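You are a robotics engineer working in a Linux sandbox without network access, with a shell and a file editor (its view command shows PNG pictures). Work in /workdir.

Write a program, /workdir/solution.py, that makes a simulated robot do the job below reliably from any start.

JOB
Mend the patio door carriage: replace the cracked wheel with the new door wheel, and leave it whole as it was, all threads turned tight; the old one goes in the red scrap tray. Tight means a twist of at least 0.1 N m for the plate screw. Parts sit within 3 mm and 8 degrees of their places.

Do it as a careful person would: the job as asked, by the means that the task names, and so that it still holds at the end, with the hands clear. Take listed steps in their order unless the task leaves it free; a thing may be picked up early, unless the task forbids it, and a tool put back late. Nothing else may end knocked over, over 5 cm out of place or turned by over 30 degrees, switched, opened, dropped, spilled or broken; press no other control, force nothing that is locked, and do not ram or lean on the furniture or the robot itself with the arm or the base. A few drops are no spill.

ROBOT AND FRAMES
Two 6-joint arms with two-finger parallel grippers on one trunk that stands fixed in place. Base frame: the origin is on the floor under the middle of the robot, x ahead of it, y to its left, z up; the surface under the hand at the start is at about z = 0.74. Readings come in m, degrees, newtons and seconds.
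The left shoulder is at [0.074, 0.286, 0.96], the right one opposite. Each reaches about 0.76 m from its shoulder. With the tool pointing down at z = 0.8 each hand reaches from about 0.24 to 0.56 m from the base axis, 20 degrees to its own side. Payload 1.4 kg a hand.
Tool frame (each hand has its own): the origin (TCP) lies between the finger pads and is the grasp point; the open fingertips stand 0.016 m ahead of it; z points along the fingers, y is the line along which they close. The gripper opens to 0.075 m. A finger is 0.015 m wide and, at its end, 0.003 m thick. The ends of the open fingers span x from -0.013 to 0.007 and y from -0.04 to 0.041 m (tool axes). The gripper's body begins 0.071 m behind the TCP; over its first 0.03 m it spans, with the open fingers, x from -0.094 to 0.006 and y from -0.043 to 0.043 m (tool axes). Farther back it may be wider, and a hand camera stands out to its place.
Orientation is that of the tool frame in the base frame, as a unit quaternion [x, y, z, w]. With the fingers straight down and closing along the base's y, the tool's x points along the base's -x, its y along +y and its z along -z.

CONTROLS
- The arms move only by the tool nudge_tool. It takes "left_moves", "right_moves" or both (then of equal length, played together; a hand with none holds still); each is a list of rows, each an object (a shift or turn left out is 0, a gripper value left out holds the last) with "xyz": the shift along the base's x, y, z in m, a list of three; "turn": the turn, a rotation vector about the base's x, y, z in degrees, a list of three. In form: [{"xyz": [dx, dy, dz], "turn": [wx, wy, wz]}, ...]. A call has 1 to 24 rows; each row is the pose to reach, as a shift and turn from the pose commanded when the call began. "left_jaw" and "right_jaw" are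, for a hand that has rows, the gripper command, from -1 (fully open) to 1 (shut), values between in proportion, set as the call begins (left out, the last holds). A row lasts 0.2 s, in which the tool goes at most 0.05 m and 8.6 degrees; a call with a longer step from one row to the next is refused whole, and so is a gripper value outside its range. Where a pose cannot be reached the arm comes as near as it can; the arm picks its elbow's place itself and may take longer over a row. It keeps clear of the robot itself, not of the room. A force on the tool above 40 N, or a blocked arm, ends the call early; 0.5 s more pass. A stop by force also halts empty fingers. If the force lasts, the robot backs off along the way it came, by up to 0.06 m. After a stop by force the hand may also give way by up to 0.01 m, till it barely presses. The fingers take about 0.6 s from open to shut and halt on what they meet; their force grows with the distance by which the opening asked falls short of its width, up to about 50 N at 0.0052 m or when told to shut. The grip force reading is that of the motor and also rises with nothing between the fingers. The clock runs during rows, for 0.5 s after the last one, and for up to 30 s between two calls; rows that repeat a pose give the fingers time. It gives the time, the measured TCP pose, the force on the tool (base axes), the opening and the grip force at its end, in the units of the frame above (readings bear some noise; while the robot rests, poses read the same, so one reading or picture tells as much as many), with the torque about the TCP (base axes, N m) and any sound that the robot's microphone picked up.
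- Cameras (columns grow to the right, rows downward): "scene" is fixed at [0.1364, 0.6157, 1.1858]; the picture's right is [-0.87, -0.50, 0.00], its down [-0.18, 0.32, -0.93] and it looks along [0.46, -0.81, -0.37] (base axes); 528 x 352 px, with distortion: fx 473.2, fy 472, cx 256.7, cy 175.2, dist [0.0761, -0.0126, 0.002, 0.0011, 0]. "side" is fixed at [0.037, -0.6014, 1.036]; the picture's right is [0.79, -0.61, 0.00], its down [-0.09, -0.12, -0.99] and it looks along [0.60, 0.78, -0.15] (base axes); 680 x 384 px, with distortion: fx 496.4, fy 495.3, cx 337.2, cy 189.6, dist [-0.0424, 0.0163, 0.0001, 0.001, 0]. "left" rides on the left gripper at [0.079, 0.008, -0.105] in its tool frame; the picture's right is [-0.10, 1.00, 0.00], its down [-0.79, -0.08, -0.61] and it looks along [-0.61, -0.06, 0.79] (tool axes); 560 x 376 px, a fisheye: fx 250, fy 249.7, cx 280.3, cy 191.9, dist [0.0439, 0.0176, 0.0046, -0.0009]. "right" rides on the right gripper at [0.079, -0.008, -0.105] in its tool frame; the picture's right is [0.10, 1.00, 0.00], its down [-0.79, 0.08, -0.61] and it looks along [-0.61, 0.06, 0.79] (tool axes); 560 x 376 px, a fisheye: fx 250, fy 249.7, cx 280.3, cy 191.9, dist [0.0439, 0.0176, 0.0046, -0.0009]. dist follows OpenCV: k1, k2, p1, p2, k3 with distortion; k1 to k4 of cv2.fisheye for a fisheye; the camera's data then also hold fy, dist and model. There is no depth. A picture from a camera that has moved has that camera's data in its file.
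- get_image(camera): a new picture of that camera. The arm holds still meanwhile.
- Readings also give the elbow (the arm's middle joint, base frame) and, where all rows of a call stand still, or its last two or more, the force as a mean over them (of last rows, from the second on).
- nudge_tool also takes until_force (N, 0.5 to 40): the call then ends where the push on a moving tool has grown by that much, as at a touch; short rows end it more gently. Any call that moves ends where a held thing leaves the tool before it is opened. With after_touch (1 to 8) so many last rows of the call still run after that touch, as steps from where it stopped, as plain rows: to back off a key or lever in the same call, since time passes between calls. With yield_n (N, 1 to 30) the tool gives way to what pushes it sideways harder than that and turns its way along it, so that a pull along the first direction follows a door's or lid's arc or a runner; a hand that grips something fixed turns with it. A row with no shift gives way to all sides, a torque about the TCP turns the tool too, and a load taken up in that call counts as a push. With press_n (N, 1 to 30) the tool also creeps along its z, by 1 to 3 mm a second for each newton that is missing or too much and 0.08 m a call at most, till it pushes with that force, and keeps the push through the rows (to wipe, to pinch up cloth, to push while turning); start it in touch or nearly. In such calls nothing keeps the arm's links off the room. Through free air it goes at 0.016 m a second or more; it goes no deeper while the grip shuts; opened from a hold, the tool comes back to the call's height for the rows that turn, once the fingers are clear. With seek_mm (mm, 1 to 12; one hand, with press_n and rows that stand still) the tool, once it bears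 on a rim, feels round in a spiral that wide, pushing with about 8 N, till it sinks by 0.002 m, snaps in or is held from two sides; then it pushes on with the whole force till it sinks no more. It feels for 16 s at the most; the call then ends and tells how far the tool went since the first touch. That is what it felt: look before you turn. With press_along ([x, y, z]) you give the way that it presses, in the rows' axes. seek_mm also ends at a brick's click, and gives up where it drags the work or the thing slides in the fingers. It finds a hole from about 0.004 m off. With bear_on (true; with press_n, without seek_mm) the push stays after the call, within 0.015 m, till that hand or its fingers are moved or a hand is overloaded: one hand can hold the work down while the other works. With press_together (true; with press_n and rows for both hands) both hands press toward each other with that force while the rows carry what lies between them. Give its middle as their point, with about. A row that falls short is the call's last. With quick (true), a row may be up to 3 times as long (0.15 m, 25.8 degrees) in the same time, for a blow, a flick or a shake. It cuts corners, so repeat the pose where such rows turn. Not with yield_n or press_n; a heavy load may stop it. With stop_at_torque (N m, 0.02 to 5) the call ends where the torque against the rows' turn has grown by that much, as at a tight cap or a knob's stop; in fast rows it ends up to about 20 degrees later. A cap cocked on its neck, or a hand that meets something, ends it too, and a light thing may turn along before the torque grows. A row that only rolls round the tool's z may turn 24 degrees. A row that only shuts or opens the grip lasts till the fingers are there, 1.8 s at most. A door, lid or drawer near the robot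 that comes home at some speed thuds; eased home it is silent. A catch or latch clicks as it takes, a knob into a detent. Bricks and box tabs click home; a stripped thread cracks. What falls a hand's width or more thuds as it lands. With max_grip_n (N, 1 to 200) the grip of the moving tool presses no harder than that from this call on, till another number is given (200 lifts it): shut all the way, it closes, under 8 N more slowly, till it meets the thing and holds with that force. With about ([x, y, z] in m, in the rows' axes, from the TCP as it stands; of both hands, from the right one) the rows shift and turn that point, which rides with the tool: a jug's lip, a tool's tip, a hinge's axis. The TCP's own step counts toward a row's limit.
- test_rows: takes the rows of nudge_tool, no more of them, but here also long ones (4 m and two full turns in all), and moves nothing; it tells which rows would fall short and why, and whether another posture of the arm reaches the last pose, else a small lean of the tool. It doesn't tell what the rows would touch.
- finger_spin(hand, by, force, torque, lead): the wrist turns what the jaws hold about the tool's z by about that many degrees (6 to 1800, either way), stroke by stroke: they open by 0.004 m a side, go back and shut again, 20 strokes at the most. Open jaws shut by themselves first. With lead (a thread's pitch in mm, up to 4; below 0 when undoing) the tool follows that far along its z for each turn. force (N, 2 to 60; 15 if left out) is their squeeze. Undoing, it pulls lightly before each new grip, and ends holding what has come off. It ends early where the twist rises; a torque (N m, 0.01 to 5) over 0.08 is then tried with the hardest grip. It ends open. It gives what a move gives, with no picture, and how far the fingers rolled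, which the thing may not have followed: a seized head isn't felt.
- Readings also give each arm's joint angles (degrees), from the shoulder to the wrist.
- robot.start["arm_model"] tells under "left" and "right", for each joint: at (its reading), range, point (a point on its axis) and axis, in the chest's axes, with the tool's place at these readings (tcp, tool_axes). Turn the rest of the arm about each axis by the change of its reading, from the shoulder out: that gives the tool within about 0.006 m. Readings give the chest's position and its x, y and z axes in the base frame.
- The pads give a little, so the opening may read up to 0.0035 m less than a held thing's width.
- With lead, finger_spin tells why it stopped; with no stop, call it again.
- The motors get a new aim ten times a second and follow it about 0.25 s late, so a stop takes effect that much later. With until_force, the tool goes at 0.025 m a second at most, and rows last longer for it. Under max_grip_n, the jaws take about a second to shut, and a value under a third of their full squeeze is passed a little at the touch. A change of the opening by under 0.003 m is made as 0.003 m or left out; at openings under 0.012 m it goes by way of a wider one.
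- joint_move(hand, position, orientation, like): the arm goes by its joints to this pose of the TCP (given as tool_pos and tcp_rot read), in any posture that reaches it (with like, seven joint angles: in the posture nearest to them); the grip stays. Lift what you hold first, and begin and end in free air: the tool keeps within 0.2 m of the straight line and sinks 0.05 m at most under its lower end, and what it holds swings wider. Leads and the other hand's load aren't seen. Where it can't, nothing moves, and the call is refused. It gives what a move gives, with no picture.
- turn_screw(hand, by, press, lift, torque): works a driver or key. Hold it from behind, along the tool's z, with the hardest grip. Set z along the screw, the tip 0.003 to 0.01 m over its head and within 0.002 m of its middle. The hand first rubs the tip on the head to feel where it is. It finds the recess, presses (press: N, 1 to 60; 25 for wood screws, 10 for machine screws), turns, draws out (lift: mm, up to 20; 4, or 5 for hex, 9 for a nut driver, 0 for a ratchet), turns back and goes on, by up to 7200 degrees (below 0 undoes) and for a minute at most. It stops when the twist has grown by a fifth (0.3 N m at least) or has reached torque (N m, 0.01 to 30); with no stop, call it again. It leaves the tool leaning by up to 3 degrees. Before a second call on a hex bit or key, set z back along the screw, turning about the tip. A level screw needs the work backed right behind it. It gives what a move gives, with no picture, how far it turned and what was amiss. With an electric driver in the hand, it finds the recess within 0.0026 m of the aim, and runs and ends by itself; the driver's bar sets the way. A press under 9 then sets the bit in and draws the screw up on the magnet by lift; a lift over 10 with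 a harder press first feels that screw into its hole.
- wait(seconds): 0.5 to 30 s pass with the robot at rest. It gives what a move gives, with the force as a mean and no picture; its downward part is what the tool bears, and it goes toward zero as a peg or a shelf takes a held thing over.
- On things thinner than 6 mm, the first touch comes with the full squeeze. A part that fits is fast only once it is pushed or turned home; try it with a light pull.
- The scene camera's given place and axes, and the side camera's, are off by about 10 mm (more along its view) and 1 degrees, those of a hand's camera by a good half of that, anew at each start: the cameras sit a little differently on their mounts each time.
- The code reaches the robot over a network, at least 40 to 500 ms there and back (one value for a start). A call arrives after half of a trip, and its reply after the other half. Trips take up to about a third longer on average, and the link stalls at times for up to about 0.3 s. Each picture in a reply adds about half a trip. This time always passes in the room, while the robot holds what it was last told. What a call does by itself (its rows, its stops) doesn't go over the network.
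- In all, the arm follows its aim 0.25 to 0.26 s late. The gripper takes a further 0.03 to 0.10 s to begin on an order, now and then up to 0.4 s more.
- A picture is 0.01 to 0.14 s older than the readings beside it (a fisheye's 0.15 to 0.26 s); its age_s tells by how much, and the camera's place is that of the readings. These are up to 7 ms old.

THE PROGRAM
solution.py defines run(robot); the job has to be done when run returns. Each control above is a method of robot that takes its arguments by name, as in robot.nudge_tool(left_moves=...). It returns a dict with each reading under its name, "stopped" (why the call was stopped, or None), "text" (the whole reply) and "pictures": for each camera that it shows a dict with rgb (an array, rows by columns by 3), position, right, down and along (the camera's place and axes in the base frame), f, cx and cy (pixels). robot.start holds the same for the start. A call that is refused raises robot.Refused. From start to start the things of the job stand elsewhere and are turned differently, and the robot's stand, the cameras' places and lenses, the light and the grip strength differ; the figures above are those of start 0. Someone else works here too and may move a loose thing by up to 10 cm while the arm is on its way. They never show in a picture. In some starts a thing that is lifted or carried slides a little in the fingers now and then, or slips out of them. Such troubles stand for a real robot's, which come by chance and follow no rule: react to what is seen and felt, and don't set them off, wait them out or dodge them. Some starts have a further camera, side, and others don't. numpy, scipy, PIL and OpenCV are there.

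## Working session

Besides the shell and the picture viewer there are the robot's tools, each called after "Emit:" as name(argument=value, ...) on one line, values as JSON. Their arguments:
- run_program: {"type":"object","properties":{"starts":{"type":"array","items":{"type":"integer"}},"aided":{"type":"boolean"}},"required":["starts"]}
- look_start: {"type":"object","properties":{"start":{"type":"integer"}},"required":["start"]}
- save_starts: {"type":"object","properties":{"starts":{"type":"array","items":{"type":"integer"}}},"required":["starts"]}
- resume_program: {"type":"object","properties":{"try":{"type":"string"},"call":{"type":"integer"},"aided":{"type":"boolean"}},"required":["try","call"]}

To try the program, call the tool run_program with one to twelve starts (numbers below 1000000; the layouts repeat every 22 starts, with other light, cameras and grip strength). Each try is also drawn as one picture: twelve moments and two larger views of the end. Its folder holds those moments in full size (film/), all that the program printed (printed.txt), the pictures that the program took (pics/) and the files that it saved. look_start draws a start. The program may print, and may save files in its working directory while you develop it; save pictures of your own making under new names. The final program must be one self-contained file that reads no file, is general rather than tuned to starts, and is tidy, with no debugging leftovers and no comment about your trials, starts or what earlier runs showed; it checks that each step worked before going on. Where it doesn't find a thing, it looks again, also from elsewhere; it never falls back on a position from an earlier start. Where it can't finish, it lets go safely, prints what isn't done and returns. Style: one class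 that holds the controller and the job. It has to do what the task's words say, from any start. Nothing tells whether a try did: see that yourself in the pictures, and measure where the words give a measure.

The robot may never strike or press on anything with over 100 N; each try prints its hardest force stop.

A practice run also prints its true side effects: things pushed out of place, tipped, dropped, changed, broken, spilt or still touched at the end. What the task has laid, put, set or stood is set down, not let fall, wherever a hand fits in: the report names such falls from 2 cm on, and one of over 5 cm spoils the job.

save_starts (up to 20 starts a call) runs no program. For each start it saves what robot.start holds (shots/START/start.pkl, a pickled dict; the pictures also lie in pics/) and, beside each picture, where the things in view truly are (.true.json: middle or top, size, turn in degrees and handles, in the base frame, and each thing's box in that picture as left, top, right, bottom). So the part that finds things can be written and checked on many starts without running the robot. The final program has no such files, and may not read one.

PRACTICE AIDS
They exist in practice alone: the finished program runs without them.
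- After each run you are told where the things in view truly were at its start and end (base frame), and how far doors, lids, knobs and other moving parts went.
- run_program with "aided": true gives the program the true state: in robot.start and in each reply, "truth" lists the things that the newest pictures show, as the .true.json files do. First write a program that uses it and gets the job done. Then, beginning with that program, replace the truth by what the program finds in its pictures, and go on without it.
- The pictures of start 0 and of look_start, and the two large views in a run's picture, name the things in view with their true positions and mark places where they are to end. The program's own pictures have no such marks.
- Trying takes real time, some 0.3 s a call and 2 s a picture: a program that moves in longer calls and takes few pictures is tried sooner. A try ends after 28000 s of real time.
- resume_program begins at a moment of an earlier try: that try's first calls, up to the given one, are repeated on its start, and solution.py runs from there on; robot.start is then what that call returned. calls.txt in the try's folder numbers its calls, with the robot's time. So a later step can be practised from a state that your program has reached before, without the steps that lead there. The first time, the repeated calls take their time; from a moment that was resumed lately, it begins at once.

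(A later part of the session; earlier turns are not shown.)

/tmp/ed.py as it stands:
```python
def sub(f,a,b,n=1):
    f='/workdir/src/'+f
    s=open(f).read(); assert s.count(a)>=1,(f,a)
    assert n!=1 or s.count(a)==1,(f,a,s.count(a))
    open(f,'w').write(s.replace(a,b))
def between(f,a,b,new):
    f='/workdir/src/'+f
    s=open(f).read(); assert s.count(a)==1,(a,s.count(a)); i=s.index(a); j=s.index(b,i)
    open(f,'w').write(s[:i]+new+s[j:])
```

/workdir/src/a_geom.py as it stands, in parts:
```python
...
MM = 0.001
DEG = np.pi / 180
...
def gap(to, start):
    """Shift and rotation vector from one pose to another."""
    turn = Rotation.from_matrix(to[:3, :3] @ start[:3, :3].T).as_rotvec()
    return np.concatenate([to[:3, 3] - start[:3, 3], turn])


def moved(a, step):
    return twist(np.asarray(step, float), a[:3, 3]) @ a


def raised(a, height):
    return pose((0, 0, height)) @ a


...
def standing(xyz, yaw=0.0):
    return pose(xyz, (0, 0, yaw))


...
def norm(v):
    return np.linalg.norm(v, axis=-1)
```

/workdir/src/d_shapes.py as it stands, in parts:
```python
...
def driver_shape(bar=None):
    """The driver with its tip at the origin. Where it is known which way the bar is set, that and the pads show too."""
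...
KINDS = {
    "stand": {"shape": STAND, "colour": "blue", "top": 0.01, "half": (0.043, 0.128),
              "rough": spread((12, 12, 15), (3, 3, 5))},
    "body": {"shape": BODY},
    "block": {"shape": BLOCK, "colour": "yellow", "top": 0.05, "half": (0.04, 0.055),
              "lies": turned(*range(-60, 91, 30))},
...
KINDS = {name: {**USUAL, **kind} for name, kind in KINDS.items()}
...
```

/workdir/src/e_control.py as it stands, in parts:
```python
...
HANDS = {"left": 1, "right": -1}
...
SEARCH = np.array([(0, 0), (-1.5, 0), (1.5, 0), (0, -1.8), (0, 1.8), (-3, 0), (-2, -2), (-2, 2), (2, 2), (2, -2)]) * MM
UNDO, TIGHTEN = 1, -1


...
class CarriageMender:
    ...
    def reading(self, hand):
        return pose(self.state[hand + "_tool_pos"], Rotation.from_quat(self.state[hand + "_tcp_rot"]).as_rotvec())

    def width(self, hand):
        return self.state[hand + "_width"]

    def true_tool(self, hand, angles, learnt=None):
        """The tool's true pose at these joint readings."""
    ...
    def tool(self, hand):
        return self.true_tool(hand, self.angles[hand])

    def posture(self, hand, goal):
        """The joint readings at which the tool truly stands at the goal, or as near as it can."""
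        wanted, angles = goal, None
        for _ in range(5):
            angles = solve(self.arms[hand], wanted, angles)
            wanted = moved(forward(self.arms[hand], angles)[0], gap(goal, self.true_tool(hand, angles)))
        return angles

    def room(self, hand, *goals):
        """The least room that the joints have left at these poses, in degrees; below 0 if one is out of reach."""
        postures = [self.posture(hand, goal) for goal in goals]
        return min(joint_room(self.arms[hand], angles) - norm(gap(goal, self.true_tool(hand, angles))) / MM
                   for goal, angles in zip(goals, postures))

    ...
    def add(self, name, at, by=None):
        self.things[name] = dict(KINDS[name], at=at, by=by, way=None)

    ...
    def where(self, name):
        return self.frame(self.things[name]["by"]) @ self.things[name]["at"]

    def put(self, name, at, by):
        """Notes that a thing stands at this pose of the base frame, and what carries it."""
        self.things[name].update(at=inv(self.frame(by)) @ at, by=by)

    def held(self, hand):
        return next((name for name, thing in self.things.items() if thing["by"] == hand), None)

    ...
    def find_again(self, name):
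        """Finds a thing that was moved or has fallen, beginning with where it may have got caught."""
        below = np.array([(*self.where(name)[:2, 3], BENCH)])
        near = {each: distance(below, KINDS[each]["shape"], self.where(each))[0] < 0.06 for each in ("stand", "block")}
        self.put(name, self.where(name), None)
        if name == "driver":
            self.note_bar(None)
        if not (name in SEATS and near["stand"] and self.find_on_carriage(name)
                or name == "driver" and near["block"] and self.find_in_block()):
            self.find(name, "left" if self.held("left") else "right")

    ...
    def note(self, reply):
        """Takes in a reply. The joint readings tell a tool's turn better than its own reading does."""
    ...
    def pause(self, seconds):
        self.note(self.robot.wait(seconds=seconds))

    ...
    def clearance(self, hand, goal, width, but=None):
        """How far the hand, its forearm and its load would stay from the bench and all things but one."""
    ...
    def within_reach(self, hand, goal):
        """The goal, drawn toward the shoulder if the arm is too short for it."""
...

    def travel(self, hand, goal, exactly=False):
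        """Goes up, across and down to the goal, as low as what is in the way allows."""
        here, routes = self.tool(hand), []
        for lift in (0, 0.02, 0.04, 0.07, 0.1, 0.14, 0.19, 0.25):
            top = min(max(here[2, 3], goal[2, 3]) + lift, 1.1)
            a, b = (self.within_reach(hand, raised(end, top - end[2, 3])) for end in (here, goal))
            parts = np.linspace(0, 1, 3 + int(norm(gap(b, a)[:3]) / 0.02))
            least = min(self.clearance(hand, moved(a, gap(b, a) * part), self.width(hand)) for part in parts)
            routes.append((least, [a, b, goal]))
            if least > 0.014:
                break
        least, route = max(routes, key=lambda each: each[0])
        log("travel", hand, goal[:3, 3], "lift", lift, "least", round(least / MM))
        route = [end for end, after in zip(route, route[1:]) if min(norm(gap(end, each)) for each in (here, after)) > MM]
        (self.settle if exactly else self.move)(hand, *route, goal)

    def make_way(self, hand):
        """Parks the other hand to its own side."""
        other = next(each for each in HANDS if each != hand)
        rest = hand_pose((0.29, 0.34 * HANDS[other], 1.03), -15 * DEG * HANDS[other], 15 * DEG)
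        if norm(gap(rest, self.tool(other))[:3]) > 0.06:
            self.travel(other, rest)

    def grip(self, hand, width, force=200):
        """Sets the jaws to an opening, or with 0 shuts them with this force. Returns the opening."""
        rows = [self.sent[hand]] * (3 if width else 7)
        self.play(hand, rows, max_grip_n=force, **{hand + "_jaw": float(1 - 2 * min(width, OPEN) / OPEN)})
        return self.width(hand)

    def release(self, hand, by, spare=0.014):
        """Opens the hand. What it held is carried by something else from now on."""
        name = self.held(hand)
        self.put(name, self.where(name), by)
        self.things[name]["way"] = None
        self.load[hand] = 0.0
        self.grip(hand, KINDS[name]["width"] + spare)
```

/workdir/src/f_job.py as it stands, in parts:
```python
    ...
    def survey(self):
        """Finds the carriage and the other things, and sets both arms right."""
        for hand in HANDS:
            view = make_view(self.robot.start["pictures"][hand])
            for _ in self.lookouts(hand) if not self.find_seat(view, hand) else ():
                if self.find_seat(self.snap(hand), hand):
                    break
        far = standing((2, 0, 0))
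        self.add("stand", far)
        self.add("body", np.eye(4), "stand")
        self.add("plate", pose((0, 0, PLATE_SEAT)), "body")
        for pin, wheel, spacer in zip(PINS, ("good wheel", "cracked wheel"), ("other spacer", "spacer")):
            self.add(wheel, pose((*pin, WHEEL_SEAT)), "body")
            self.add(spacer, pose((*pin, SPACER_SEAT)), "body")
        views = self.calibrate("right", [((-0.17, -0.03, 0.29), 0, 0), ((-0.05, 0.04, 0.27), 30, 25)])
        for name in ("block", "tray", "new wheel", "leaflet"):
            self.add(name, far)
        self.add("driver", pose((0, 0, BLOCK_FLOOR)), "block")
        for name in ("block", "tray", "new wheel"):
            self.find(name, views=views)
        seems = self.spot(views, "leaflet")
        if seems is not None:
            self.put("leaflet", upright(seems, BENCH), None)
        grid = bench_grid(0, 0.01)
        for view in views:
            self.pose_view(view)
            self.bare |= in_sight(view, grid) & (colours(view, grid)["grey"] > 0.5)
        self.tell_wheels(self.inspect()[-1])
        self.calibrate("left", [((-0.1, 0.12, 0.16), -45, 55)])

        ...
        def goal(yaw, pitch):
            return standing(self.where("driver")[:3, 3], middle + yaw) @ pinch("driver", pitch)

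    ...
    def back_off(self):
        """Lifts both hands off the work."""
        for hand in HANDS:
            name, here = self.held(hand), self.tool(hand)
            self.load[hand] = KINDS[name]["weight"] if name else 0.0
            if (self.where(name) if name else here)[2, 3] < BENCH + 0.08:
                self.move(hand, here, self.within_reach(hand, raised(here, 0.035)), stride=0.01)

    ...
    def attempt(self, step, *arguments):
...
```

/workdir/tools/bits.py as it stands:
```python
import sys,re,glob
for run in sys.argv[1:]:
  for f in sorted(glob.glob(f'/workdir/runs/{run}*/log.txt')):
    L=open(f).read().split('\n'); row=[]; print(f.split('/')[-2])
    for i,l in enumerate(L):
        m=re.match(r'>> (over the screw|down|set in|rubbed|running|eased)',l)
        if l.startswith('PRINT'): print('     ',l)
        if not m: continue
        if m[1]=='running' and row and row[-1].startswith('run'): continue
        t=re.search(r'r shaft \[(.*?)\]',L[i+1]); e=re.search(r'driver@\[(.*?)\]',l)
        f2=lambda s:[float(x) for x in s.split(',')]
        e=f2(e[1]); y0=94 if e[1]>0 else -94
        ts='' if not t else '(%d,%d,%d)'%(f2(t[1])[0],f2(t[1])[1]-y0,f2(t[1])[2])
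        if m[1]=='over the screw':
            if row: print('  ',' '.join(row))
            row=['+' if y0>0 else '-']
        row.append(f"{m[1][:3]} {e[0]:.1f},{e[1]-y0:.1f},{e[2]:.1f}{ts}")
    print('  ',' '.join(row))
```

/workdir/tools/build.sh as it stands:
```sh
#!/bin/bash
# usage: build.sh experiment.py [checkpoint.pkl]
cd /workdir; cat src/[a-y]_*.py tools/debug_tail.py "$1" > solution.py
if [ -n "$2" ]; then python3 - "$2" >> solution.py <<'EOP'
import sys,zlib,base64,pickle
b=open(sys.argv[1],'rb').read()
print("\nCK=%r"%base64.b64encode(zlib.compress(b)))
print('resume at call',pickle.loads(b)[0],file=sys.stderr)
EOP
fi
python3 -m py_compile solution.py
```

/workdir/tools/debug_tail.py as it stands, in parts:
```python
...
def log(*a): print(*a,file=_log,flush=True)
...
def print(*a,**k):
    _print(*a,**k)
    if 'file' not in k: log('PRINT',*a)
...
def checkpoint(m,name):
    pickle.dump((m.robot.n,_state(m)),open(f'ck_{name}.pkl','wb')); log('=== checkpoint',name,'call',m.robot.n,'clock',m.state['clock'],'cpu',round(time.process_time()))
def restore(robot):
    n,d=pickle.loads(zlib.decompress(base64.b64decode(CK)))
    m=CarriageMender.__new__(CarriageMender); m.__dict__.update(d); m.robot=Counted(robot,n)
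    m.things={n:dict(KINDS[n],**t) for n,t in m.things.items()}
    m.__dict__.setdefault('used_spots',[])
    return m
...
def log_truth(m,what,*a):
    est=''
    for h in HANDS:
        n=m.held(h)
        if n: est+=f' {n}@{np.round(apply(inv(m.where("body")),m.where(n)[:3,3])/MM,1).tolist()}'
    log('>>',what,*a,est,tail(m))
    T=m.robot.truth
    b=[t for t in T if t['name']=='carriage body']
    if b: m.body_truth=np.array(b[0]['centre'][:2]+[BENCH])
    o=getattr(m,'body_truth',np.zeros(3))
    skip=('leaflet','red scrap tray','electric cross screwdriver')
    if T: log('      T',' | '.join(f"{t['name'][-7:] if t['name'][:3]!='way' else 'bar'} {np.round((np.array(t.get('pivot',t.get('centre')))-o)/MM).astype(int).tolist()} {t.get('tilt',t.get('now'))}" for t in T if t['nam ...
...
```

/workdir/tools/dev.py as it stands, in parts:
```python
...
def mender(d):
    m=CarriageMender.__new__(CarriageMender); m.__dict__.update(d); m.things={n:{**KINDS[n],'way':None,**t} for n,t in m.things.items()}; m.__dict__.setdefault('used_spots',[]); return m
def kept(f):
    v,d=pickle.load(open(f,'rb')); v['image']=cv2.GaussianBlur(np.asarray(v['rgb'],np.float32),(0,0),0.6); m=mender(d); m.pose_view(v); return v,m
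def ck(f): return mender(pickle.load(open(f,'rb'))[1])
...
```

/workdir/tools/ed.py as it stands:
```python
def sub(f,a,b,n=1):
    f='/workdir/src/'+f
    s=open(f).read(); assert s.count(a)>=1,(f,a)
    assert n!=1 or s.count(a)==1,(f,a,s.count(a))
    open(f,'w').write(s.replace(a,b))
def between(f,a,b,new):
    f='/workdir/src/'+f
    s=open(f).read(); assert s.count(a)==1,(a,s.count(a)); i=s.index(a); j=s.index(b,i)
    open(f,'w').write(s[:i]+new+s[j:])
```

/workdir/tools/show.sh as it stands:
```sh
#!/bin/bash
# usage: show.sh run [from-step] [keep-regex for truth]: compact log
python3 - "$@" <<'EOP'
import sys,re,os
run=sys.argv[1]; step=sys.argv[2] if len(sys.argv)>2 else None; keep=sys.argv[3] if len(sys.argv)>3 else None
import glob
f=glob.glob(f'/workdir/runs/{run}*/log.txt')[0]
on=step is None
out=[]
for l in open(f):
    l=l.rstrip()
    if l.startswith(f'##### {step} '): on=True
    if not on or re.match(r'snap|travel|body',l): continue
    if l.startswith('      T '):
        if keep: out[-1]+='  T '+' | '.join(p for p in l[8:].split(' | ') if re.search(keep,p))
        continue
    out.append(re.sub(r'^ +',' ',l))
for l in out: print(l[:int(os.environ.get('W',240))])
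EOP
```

```bash
cd /workdir && python3 tools/bits.py 035 | cut -c1-220; W=200 tools/show.sh 035_start18 10 'shaft' | grep "sink\|running\|eased\|down\|rubbed"
```

```text
035_start18
   - ove 0.5,0.0,57.9(0,0,58) dow 0.6,0.0,53.6(1,1,55) rub 0.3,-0.2,50.3(0,1,52) set -0.5,-0.6,49.8(0,0,52) run -1.7,0.4,48.5(0,0,51) eas 0.1,0.6,45.9(-1,0,47)
   + ove -0.0,0.6,55.9(-1,1,56) dow 0.4,0.5,52.6(0,1,54) rub 0.2,-0.8,50.0(0,0,51) set 0.3,-0.6,50.5(0,0,51) run -1.9,1.4,48.9(0,0,51) eas -0.1,1.0,45.9(0,0,47)
 sink [-1.0, 0.1, -1.8, 0.1, 0.2, -0.1]
 sink [-0.5, -0.0, -1.7, -0.2, 0.1, 0.2]
 sink [-0.6, -0.1, -1.3, -0.1, 0.2, 0.1]
>> down  driver@[0.6, -94.0, 53.6]  T r shaft [1, -93, 55] 11540.5
>> rubbed  driver@[0.3, -94.2, 50.3]  T r shaft [0, -93, 52] 11540.5
>> running [0.02, -0.23, 0.0] [0.0, -0.4, 7.9]  driver@[-1.7, -93.6, 48.5]  T r shaft [0, -94, 51] 11369.1
>> running [0.11, -0.3, -0.03] [1.0, 0.6, 7.2]  driver@[-1.8, -93.7, 47.3]  T r shaft [0, -94, 50] 10902.2
>> running [0.12, -0.25, -0.01] [0.1, 0.6, 6.2]  driver@[-1.4, -93.6, 46.0]  T r shaft [0, -94, 49] 10482.3
>> running [0.12, -0.33, 0.01] [1.4, 0.8, 6.2]  driver@[-1.8, -93.7, 45.2]  T r shaft [0, -94, 48] 10123.4
>> running [0.36, -0.14, 0.6] [0.8, -2.6, 6.6]  driver@[-1.7, -93.9, 44.5]  T r shaft [-1, -94, 47] 9953.0
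>> running [0.0, -0.27, 0.24] [1.9, -0.1, 7.5]  driver@[-1.7, -94.0, 44.5] heard: click  T r shaft [-1, -94, 46] 9939.9
>> eased [ 0.1  0.6 -1.4] True False True  driver@[0.1, -93.4, 45.9]  T r shaft [-1, -94, 47] 9939.9
 sink [-0.4, -0.6, -0.3, -0.0, 0.1, -0.0]
>> down  driver@[0.4, 94.5, 52.6]  T r shaft [0, 95, 54] 9939.9
>> rubbed  driver@[0.2, 93.2, 50.0]  T r shaft [0, 94, 51] 9939.9
>> running [0.1, -0.14, 0.01] [1.6, 0.6, 9.3]  driver@[-1.9, 95.4, 48.9]  T r shaft [0, 94, 51] 9664.8
>> running [0.18, -0.19, 0.0] [0.7, 1.3, 8.1]  driver@[-2.0, 95.5, 47.6]  T r shaft [0, 94, 49] 9101.5
>> running [0.21, -0.22, -0.03] [1.4, 1.5, 8.2]  driver@[-2.4, 95.2, 46.3]  T r shaft [0, 94, 48] 8601.5
>> running [0.26, -0.21, 0.33] [0.9, 0.1, 8.1]  driver@[-2.4, 95.5, 45.0] heard: click  T r shaft [-1, 94, 46] 8371.1
>> eased [-0.1  1.  -1.4] True False True  driver@[-0.1, 95.0, 45.9]  T r shaft [0, 94, 47] 8371.2
```

```bash
cd /workdir && cat > exp/drop_head.py <<'EOF'

def dropper(thing,index,part):
    """practice only: lets the thing go during its index-th move"""
    plain=CarriageMender.play; seen=[0]
    def play(self,hand,poses,**o):
        if self.held(hand)==thing and not o and seen[0]>=0:
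            seen[0]+=1
            if seen[0]==index:
                seen[0]=-1
                k=max(1,int(len(poses)*part)); plain(self,hand,poses[:k])
                log('DROP at',self.where(thing)[:3,3])
                self.grip(hand,self.width(hand)+0.006); self.pause(1); 
                plain(self,hand,[self.sent[hand]]*2,**{hand+'_jaw':1.0}); log_truth(self,'dropped')
                return 'the held thing left the tool'
        return plain(self,hand,poses,**o)
    CarriageMender.play=play
EOF
python3 - <<'EOF'
s=open('/workdir/tools/debug_tail.py').read()
s=s.replace("    m.things={n:dict(KINDS[n],**t) for n,t in m.things.items()}\n","    m.things={n:{**KINDS[n],'way':None,**t} for n,t in m.things.items()}\n    m.__dict__.setdefault('bar',None); m.__dict__.setdefault('screw_order',[0,1])\n")
s=s.replace("skip=('leaflet','red scrap tray','electric cross screwdriver')","skip=('leaflet','red scrap tray')")
open('/workdir/tools/debug_tail.py','w').write(s)
EOF
(cat exp/drop_head.py; echo "def run(robot):
    dropper('driver',2,0.35); develop(robot,None,3)") > exp/e16.py; tools/build.sh exp/e16.py runs/034_start9/ck_01.pkl; sed -n 120,135p runs/028_start4/log.txt | cut -c1-200; grep -n "" runs/028_start4/calls.txt | sed -n 38,46p
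```

```text
      play 40 left 5 [0.4, -2.2, 1.0, -0.2, -0.3, 0.1] [0.1, -0.6, -0.4] 0.0746   
travel left [0.29 0.34 1.03] lift 0 least 69
      play 41 left 22 [0.6, -2.0, 0.9, -0.1, -0.4, -0.5] [0.0, -0.3, 0.2] 0.0746   
=== checkpoint 02 call 41 clock 124.0 cpu 19
##### 2 undo the plate's screws
travel right [ 0.4791 -0.2974  0.9849] lift 0 least 62
      play 42 right 24 [-13.7, 87.3, 48.7, 8.9, -0.5, 6.7] [-1.8, 1.2, -1.1] 0.0 stopped in row 8 (right hand): the held thing left the tool; the commanded pose is now the measured one  heard: thud st
      play 43 right 3 [1.1, 0.3, -0.1, 0.2, 0.0, 0.1] [1.0, 0.2, -0.4] 0.0558  {'max_grip_n': 200, 'right_jaw': -0.4933333333333334} 
PRINT Trying again: the driver slipped out of the fingers.
travel right [ 0.36 -0.13  1.04] lift 0 least 137
      play 44 right 8 [1.6, 0.2, -2.6, 0.3, 0.5, 0.4] [0.2, 0.0, -0.3] 0.0558   
snap right v_45
sight right stand 0.78 637 [0.8, -0.2, 0.8, 0.0, -0.0, 0.0] 0.7
spot block 0.45 160 0.28 [ 0.5615 -0.4232  0.7386] 14
spot block 0.11 38 0.03 [ 0.5365 -0.386   0.741 ] 4
spot block 0.26 53 0.08 [ 0.5776 -0.2237  0.7401] 0
38:38 115.9 s nudge_tool
39:39 116.2 s get_image
40:40 118.7 s nudge_tool
41:41 124.0 s nudge_tool
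42:42 126.5 s nudge_tool
43:43 128.7 s nudge_tool
44:44 131.2 s nudge_tool
45:45 131.6 s get_image
46:46 136.7 s nudge_toolresume at call 16
```

```bash
cd /workdir && cat > exp/e17.py <<'EOF'
def run(robot):
    m=restore(robot); m.note(robot.start); m.sent={h:m.reading(h) for h in HANDS}; m.robot.n=42
    m.things['driver']['shape']=driver_shape(); m.screw_rise=[0.0,0.0]
    try:
        m.release('right',None); m.back_off(); m.find_again('driver'); log('found',m.where('driver')); checkpoint(m,'found')
        m.attempt(m.stow_driver); checkpoint(m,'stowed')
        m.attempt(m.take_driver); checkpoint(m,'taken')
    except Exception as e: print(traceback.format_exc()[-600:])
EOF
tools/build.sh exp/e17.py runs/028_start4/ck_02.pkl
```

```text
resume at call 41
```

Emit:
resume_program(try="runs/028_start4", call=42, aided=true)

```text
start 4: the program ran to its end; ended at 318 s after 72 calls; force stops 0; side effects: bog block power is still touched; picture: runs/036_start4/film.png
truly, at the start (base frame, m): door wheel middle [0.69, -0.207, 0.748], turned 79.0 degrees; door wheel middle [0.534, -0.24, 0.764], turned -90.0 degrees; side plate middle [0.54, -0.2, 0.788], turned -90.0 degrees; plate screw middle [0.54, -0.106, 0.782], turned -90.0 degrees; plate screw middle [0.54, -0.294, 0.782], turned -90.0 degrees; cracked wheel middle [0.534, -0.16, 0.764], turned -90.0 degrees; red scrap tray top [0.659, 0.032, 0.744], turned -18.0 degrees; electric cross screwdriver middle [0.556, -0.42, 0.899], turned -76.0 degrees; way bar (green end pushed in: it drives in; red: o middle [0.552, -0.421, 0.848], slid to 0.005 (shut -0.005, open 0.005); carriage body middle [0.54, -0.2, 0.767], turned -90.0 degrees; electric cross screwdriver shaft middle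 [0.557, -0.419, 0.795], turned to -0.0 degrees (shut 0.0, open 360.0); tool block middle [0.557, -0.419, 0.775], turned -76.0 degrees; scrap tray middle [0.659, 0.032, 0.754], turned -108.0 degrees
truly, at the end (base frame, m): door wheel middle [0.69, -0.207, 0.748], turned 79.0 degrees; spacer ring middle [0.534, -0.16, 0.775], turned -90.0 degrees; door wheel middle [0.534, -0.24, 0.764], turned -90.0 degrees; side plate middle [0.54, -0.2, 0.788], turned -90.0 degrees; plate screw middle [0.54, -0.106, 0.782], turned -90.0 degrees; plate screw middle [0.54, -0.294, 0.782], turned -90.0 degrees; cracked wheel middle [0.534, -0.16, 0.764], turned -90.0 degrees; red scrap tray top [0.659, 0.032, 0.744], turned -18.0 degrees; electric cross screwdriver middle [0.556, -0.421, 0.983], turned -74.0 degrees; way bar (green end pushed in: it drives in; red: o middle [0.562, -0.419, 0.932], slid to -0.005 (shut -0.005, open 0.005); electric cross screwdriver shaft middle [0.558, -0.42, 0.879], turned to 0.0 degrees (shut 0.0, open 360.0); tool block middle [0.558, -0.419, 0.775], turned -76.0 degrees; carriage body middle [0.54, -0.2, 0.767], turned -90.0 degrees
truly, parts that move: way bar (green end pushed in: it drives in; red: o slides from -5 (shut) to 5 (open) mm: 5 at the start, -5 to 5 on the way, -5 at the end; electric cross screwdriver shaft turns from 0 (shut) to 360 (open) degrees: -0 at the start, -0 to -0 on the way, 0 at the end
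Trying again: the arm stopped early: out of reach.
Trying again: the arm stopped early: out of reach.
```

```bash
cd /workdir && W=220 tools/show.sh 036_start4 '' 'shaft|wdriver' | head -5;  grep -v "^snap\|^body\|^sight right stand" runs/036_start4/log.txt | sed 's/ T .*\(| [a-z]*driver[^|]*\)|.*/ T\1/' | cut -c1-210 | head -120
```

```text
      play 43 right 3 [1.1, 0.3, -0.1, 0.2, 0.0, 0.1] [0.6, 0.0, -0.6] 0.0558  {'max_grip_n': 200, 'right_jaw': -0.4933333333333334} 
travel right [ 0.36 -0.13  1.04] lift 0.25 least -6
      play 44 right 13 [2.2, 1.6, -1.2, 0.1, 0.4, 0.1] [0.3, -0.2, 0.3] 0.0558   
travel right [ 0.34 -0.13  1.04] lift 0 least 20
      play 46 right 7 [1.2, 1.1, -0.1, 0.2, -0.5, -0.2] [1.3, 1.1, 1.8] 0.0558   
spot driver 0.69 131 0.52 [ 0.3857 -0.125   0.7497] -103
spot driver 0.39 67 0.21 [ 0.3387 -0.4434  0.7356] 87
spot driver 0.2 39 0.07 [ 0.3296 -0.1883  0.8135] -83
spot driver 0.08 12 0.01 [ 0.3928 -0.485   0.7609] 106
spot driver 0.67 127 0.51 [ 0.3847 -0.1241  0.7533] -103
spot driver 0.3 50 0.12 [ 0.33   -0.4307  0.7533] 83
found [[-0.0703  0.9856 -0.1537  0.3857]
 [ 0.0156 -0.153  -0.9881 -0.125 ]
 [-0.9974 -0.0719 -0.0046  0.7497]
 [ 0.      0.      0.      1.    ]]
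=== checkpoint found call 47 clock 136.1 cpu 3
plan driver ('right', 54)
      play 48 right 3 [1.9, 0.8, -0.2, 0.4, -0.3, -0.4] [-0.6, -1.6, -1.1] 0.0587  {'max_grip_n': 200, 'right_jaw': -0.5466666666666669} 
travel right [ 0.3609 -0.2871  0.8049] lift 0 least 100
      play 49 right 24 [0.0, 0.0, 0.0, 0.0, 0.0, 0.0] [1.5, 0.0, -0.1] 0.0587   right hand out of reach, approached as far as the arm can: row 4 (row 4: joint 4 at its end (1 is at the shoulder); short by 0.007
      play 50 right 24 [0.0, 0.0, 0.0, 0.0, 0.0, 0.0] [3.3, 1.9, 0.7] 0.0587   right hand out of reach, approached as far as the arm can: row 2 (row 2: joint 4 at its end (1 is at the shoulder); short by 0.004 
PRINT Trying again: the arm stopped early: out of reach.
plan driver ('right', 54)
      play 51 right 3 [-0.1, -0.1, -0.2, -0.0, -0.0, -0.0] [1.1, -0.3, 0.9] 0.0587  {'max_grip_n': 200, 'right_jaw': -0.5466666666666669} 
travel right [ 0.3609 -0.2871  0.8049] lift 0 least 100
      play 52 right 24 [0.0, 0.0, 0.0, 0.0, 0.0, 0.0] [1.0, -1.0, 0.4] 0.0587   right hand out of reach, approached as far as the arm can: row 10 (row 10: joint 4 at its end (1 is at the shoulder); short by 0.0
PRINT Trying again: the arm stopped early: out of reach.
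plan driver ('right', 54)
      play 53 right 3 [0.0, 0.0, 0.0, 0.0, 0.0, 0.0] [2.0, 0.2, 0.9] 0.0587  {'max_grip_n': 200, 'right_jaw': -0.5466666666666669} 
travel right [ 0.3609 -0.2871  0.8049] lift 0 least 100
      play 54 right 24 [-0.5, 0.3, 1.5, 0.1, -0.3, -0.6] [-1.5, 0.0, 0.7] 0.0587   
      play 55 right 7 [0.4, 0.2, 0.6, -0.0, -0.1, -0.5] [-0.5, 0.3, -0.3] 0.0587   
sight right driver 0.69 94 [-3.7, 2.0, 8.6, -0.4, -2.9, -0.1] 3.5
travel right [ 0.3567 -0.2836  0.8046] lift 0 least 15
      play 57 right 13 [-0.2, 0.2, -0.7, 0.3, 0.2, -0.4] [0.3, -0.5, -0.1] 0.0587   
sight right driver 0.7 92 [0.4, -1.4, 6.2, 1.3, -3.1, 0.1] 2.2
   align [-1.  -0.3 -0.5]
      play 59 right 10 [0.4, -0.3, 2.1, 0.1, 0.2, -0.4] [0.0, 0.0, 0.0] 0.0587   
   sink [-0.4, 0.3, -2.1, -0.1, -0.2, 0.4]
      play 60 right 2 [-0.4, 0.2, 1.9, 0.3, 0.2, -0.2] [-0.7, 0.2, -0.5] 0.0587   
   sink [0.7, -0.4, -0.4, -0.2, -0.1, -0.0]
>> at the driver [-0.7, 0.4, 0.4, 0.2, 0.1, 0.0]  
      T| wdriver [-186, -73, 21] 90 
      play 61 right 7 [0.7, -0.4, 1.5, 0.1, -0.2, -0.3] [1.3, 0.4, 1.5] 0.0422  {'max_grip_n': 200, 'right_jaw': 1.0} 
      play 62 right 13 [-2.0, 1.1, -2.1, 0.3, 0.4, -0.1] [0.2, 0.3, -3.4] 0.0419   
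>> lifted driver [-1.8, 1.1, -2.1, 0.3, 0.3, -0.1]  driver@[-165.2, 80.9, 58.4] 
      T| wdriver [-189, -73, 66] 90 
refine driver 1 0.75 63 [-0.5, -0.7, 0.8, 2.2, -1.6, -0.3] 5
travel right [ 0.4861 -0.4408  0.994 ] lift 0 least 107
      play 64 right 24 [-3.1, 0.3, 1.4, 0.2, 0.4, -0.3] [-1.7, 0.7, -4.5] 0.0419   
      play 65 right 23 [-0.9, 0.0, 0.9, 0.1, 0.3, 0.1] [-1.2, -0.1, -3.8] 0.0419   
refine driver 1 0.71 60 [0.1, 0.1, -0.1, 0.1, -0.1, 0.0] 1
sight right block 0.79 89 [0.4, 0.4, -0.3, 0.0, -0.1, -0.0] 0.3
travel right [ 0.5546 -0.4233  0.9894] lift 0 least 23
      play 67 right 20 [-0.2, -0.7, -1.0, 0.1, 0.1, -0.0] [1.1, 0.4, -3.4] 0.0419   
travel left [ 0.4657 -0.2461  0.9   ] lift 0 least 101
      play 68 left 24 [2.2, 1.6, 9.2, -0.4, -0.4, 0.5] [0.3, -0.8, 0.4] 0.0746   
      play 69 left 5 [1.4, 0.5, 3.9, -0.0, -0.1, 0.4] [-1.7, 2.1, -0.2] 0.0746   
sight left stand 0.69 204 [-2.4, -2.4, -1.0, -0.1, 0.5, -0.2] 2.3
sight left block 0.76 144 [0.5, -0.1, -0.6, 0.0, -0.2, 0.3] 0.9
refine driver 2 0.61 143 [-1.0, -0.1, 0.2, 0.1, -0.5, 0.4] 3
>> watched  driver@[17.6, -219.6, 86.9] 
      T| wdriver [17, -221, 240] 1 
   align [ 0.8 -1.   9.9]
      play 72 right 13 [-1.0, 0.3, 0.7, 0.0, 0.2, 0.0] [-0.2, 0.1, -2.9] 0.0419   
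   align [-1.5  0.4  0.8]
      play 73 right 13 [-0.2, 0.4, -1.5, -0.2, 0.2, -0.1] [-0.4, 0.4, -2.5] 0.0419   
   align [-0.8 -0.3 -1.5]
sight left stand 0.68 201 [0.1, -0.2, -0.1, -0.0, 0.1, -0.0] 0.6
sight left block 0.73 138 [0.3, 0.1, -0.2, -0.0, -0.1, -0.0] 0.4
refine driver 2 0.64 153 [0.1, 0.0, -0.2, -0.0, -0.0, 0.3] 3
>> watched  driver@[16.5, -219.1, 76.5] 
      T| wdriver [17, -219, 230] 0 
   align [-0.3 -0.8 -0.5]
      play 76 right 6 [0.3, 0.1, 9.1, -0.1, -0.5, 0.2] [-0.7, -0.7, 0.5] 0.0419   
sight left stand 0.67 198 [0.1, -0.1, -0.1, -0.0, 0.1, -0.0] 0.5
sight left block 0.71 131 [0.2, 0.0, -0.1, -0.0, -0.1, 0.0] 0.3
refine driver 2 0.63 145 [-0.1, 0.0, 0.1, -0.1, 0.2, 0.3] 3
>> watched  driver@[18.2, -219.0, 63.8] 
      T| wdriver [18, -219, 217] 0 
in the block [ 1.2 -1.1 63.8]
travel left [0.29 0.34 1.03] lift 0 least 119
      play 79 left 24 [0.1, -2.3, 0.4, 0.1, -0.2, -0.2] [0.8, -0.3, 0.6] 0.0746   
      play 80 left 5 [0.6, -0.5, 0.2, 0.1, -0.1, 0.0] [-0.8, -1.0, -1.0] 0.0746   
      play 81 right 7 [0.8, -0.8, 5.2, 0.1, -0.1, 0.2] [0.0, -0.2, -2.8] 0.0419   
      play 82 right 3 [0.3, -1.7, 1.3, -0.1, -0.1, 0.0] [2.4, -0.8, -1.6] 0.0419   
      play 83 right 3 [0.5, -1.1, 1.2, 0.1, -0.1, 0.2] [0.7, -1.4, 0.9] 0.0749  {'max_grip_n': 200, 'right_jaw': -1.0} 
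      play 84 right 3 [2.3, -1.4, 1.7, 0.1, -0.5, -0.3] [1.6, 0.3, -0.4] 0.0749   
      play 85 right 3 [2.3, -1.4, 1.6, 0.1, -0.5, -0.3] [0.7, -0.6, 0.9] 0.0749  {'max_grip_n': 200, 'right_jaw': -1.0} 
travel right [ 0.4572 -0.4474  0.945 ] lift 0 least 17
      play 86 right 20 [0.8, 0.0, 0.2, 0.1, -0.1, 0.0] [-0.5, -0.3, -1.3] 0.0749   
sight right block 0.69 169 [1.5, -0.4, -1.1, 0.4, -0.0, 0.1] 4.6
refine driver 1 0.75 69 [-0.4, -0.0, -0.1, 0.6, 0.1, 0.7] 1
faces [0.1  0.43 0.   0.  ]
>> stowed 91  
      T| wdriver [17, -222, 159] 1 
turn driver [-90.7379  28.4029  28.4029 -45.    ] 36
travel right [ 0.5202 -0.4326  0.9585] lift 0 least 14
      play 88 right 16 [0.1, 1.4, 0.9, 0.0, -0.2, 0.1] [-0.2, 0.2, 0.4] 0.0749   
sight right driver 0.73 66 [0.0, 0.1, -0.5, 0.1, -0.0, 0.0] 1.7
      play 90 right 15 [0.3, -1.0, 0.9, 0.1, -0.2, -0.2] [-1.1, -1.0, -0.9] 0.0749   
      play 91 right 7 [-0.3, -0.0, -0.4, 0.0, 0.0, -0.0] [0.2, 0.3, -0.4] 0.0419  {'max_grip_n': 15, 'right_jaw': 1.0} 
      play 92 right 20 [-0.6, -0.6, 0.0, 0.2, -0.0, 0.4] [-1.4, -1.1, 0.0] 0.0419   
      play 93 right 3 [-0.6, -0.3, 0.8, 0.2, -0.1, 0.1] [-0.4, 0.3, 0.5] 0.0749  {'max_grip_n': 200, 'right_jaw': -1.0} 
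      play 94 right 4 [-0.9, -0.1, -4.3, 0.2, 0.4, -0.0] [0.1, -0.4, 0.4] 0.0749   
travel right [ 0.4576 -0.4477  0.945 ] lift 0.04 least 17
      play 95 right 24 [0.4, 0.4, 0.9, 0.1, 0.4, -0.2] [0.6, -0.3, -0.1] 0.0749   
      play 96 right 8 [0.3, -0.5, 0.0, 0.0, -0.0, 0.1] [-0.5, 0.3, 0.4] 0.0749   
sight right block 0.65 178 [0.6, -0.1, -1.0, 0.3, -0.0, -0.4] 3.7
refine driver 1 0.75 88 [-0.6, 0.1, -0.0, 0.7, -0.3, -1.1] 1
faces [0.86 0.   0.   0.  ]
>> stowed 16  
      T| wdriver [16, -222, 159] 1 
turn driver [-16.2245  43.6471  43.6471  27.4225] 36
travel right [ 0.5239 -0.443   0.9585] lift 0 least 14
      play 98 right 17 [-0.3, 0.4, 0.4, -0.0, 0.1, -0.1] [0.9, 0.1, 0.7] 0.0749   
sight right driver 0.74 57 [0.1, 0.2, -0.1, -0.0, -0.0, -0.0] 0.2
      play 100 right 15 [0.5, 0.3, -1.5, -0.1, 0.1, -0.0] [0.0, -0.2, 1.0] 0.0749   
      play 101 right 7 [0.3, 0.0, 0.3, -0.1, -0.1, -0.0] [0.4, -0.2, 1.2] 0.0422  {'max_grip_n': 15, 'right_jaw': 1.0} 
      play 102 right 8 [0.4, -1.2, -0.8, 0.3, 0.1, 0.3] [-0.4, -1.2, 2.2] 0.0422   
```

View /workdir/runs/036_start4/film.png

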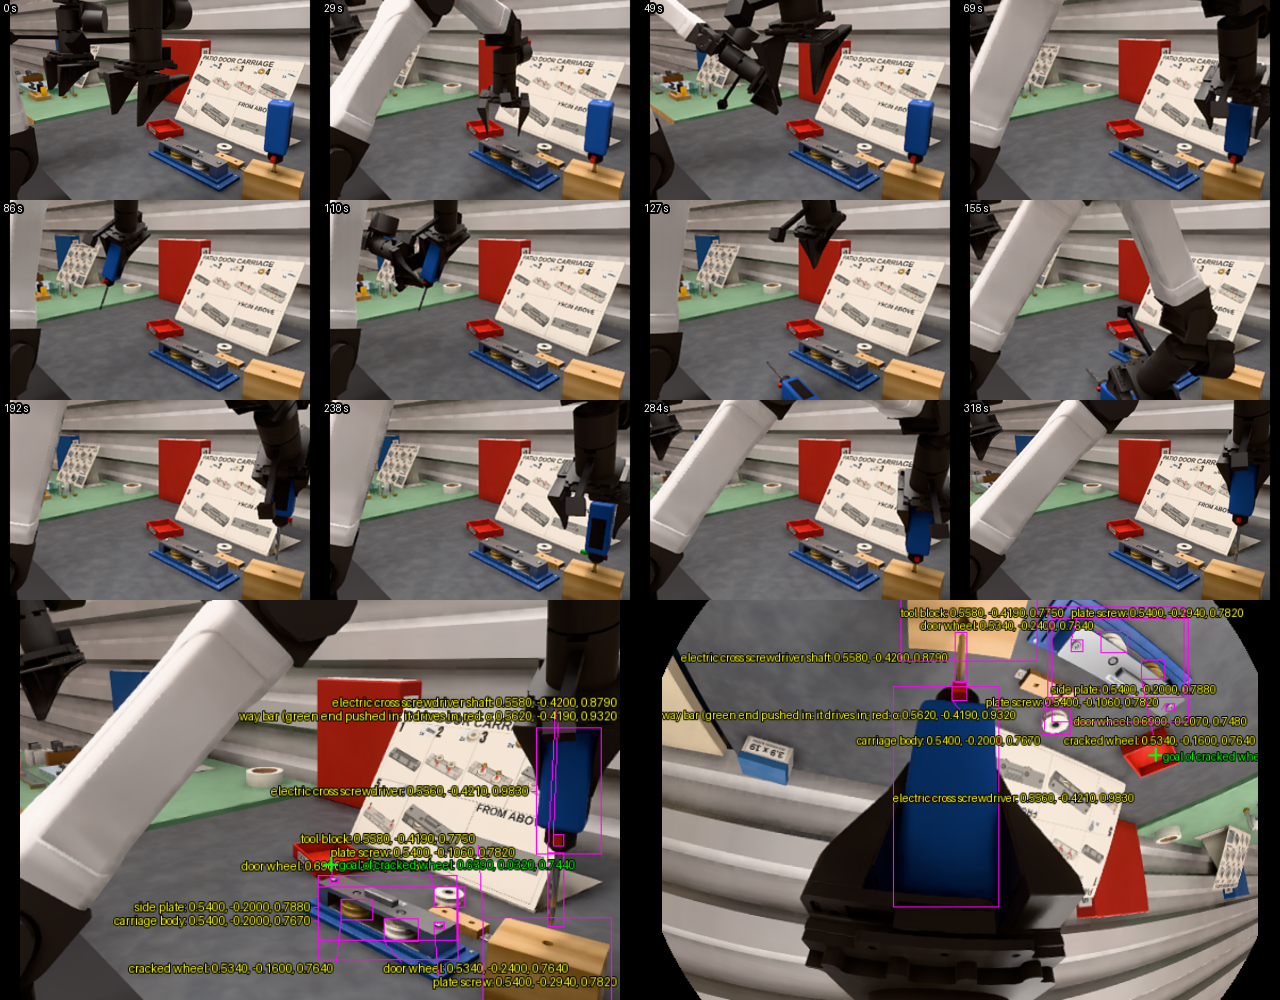

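```bash
cd /workdir && python3 - <<'EOF'
exec(open('tools/ed.py').read())
between('e_control.py','    def travel(self','    def make_way(self','''    def crossing(self, hand, start, goal):
        """Poses from one to another: just these two if the joints allow a straight line, else as the joints take it."""
        if self.room(hand, *(moved(start, gap(goal, start) * part) for part in (0.25, 0.5, 0.75))) > 0:
            return [start, goal]
        postures = np.linspace(self.posture(hand, start), self.posture(hand, goal), 5)
        return [start] + [self.true_tool(hand, angles) for angles in postures[1:-1]] + [goal]

    def travel(self, hand, goal, exactly=False):
        """Goes up, across and down to the goal, as low as what is in the way allows."""
        here, routes = self.tool(hand), []
        for lift in (0, 0.02, 0.04, 0.07, 0.1, 0.14, 0.19, 0.25):
            top = min(max(here[2, 3], goal[2, 3]) + lift, 1.1)
            route = self.crossing(hand, *(self.within_reach(hand, raised(end, top - end[2, 3])) for end in (here, goal)))
            least = min(self.clearance(hand, moved(a, gap(b, a) * part), self.width(hand)) for a, b in zip(route, route[1:])
                        for part in np.linspace(0, 1, 3 + int(norm(gap(b, a)[:3]) / 0.02)))
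            routes.append((least, route + [goal]))
            if least > 0.014:
                break
        least, route = max(routes, key=lambda each: each[0])
        log("travel", hand, goal[:3, 3], "lift", lift, "least", round(least / MM), len(route))
        route = [end for end, after in zip(route, route[1:]) if min(norm(gap(end, each)) for each in (here, after)) > MM]
        (self.settle if exactly else self.move)(hand, *route, goal)

''')
sub('e_control.py','        if self.room(hand, *(moved(start, gap(goal, start) * part) for part in (0.25, 0.5, 0.75))) > 0:\n',
'''        step = gap(goal, start)
        if norm(step[3:]) < 20 * DEG or self.room(hand, *(moved(start, step * part) for part in (0.25, 0.5, 0.75))) > 0:
''')
sub('e_control.py','        self.put(name, self.where(name), None)\n        if name == "driver":','        self.put(name, NOWHERE, None)\n        if name == "driver":')
sub('e_control.py','UNDO, TIGHTEN = 1, -1','UNDO, TIGHTEN = 1, -1\nNOWHERE = standing((2, 0, 0))')
sub('f_job.py','        far = standing((2, 0, 0))\n        self.add("stand", far)','        self.add("stand", NOWHERE)')
sub('f_job.py','self.add(name, far)','self.add(name, NOWHERE)')
EOF
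cat >> exp/drop_head.py <<'EOF'

def dropper_by_distance(thing,metres,skip=0):
    """practice only: lets the thing go after it has been carried so far"""
    plain=CarriageMender.play; left=[metres]
    def play(self,hand,poses,**o):
        if self.held(hand)==thing and not o and left[0] is not None and getattr(self,'next_step',0)>=skip:
            last=self.sent[hand]
            for k,p in enumerate(poses):
                left[0]-=norm(p[:3,3]-last[:3,3]); last=p
                if left[0]<0:
                    left[0]=None; plain(self,hand,poses[:k+1])
                    log('DROP at',self.where(thing)[:3,3]); print('DROP',thing,np.round(self.where(thing)[:3,3],3))
                    self.grip(hand,self.width(hand)+0.006); self.pause(1)
                    plain(self,hand,[self.sent[hand]]*2,**{hand+'_jaw':1.0}); log_truth(self,'dropped')
                    return 'the held thing left the tool'
        return plain(self,hand,poses,**o)
    CarriageMender.play=play
def seeded(robot): return np.random.default_rng(int(abs(sum(robot.start['right_joint angles'])*1000)))
EOF
(cat exp/drop_head.py; echo "def run(robot):
    dropper_by_distance('driver',seeded(robot).uniform(0.06,0.95)); m=develop(robot,None,1)
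    try:
        def upto():
            m.take_driver()
            if m.bar!=UNDO: m.set_bar(UNDO)
            m.travel('right',m.bit_goal(0,0.032,0.06)); m.travel('right',m.bit_goal(0,0.016));m.travel('right',m.bit_goal(1,0.032,0.06))
        m.attempt(upto); m.attempt(m.stow_driver)
    except Exception as e: print(traceback.format_exc()[-400:] if not isinstance(e,Unfinished) else 'Unfinished: %s'%e)
") > exp/e16.py; tools/build.sh exp/e16.py
```

```text
(no output)
```

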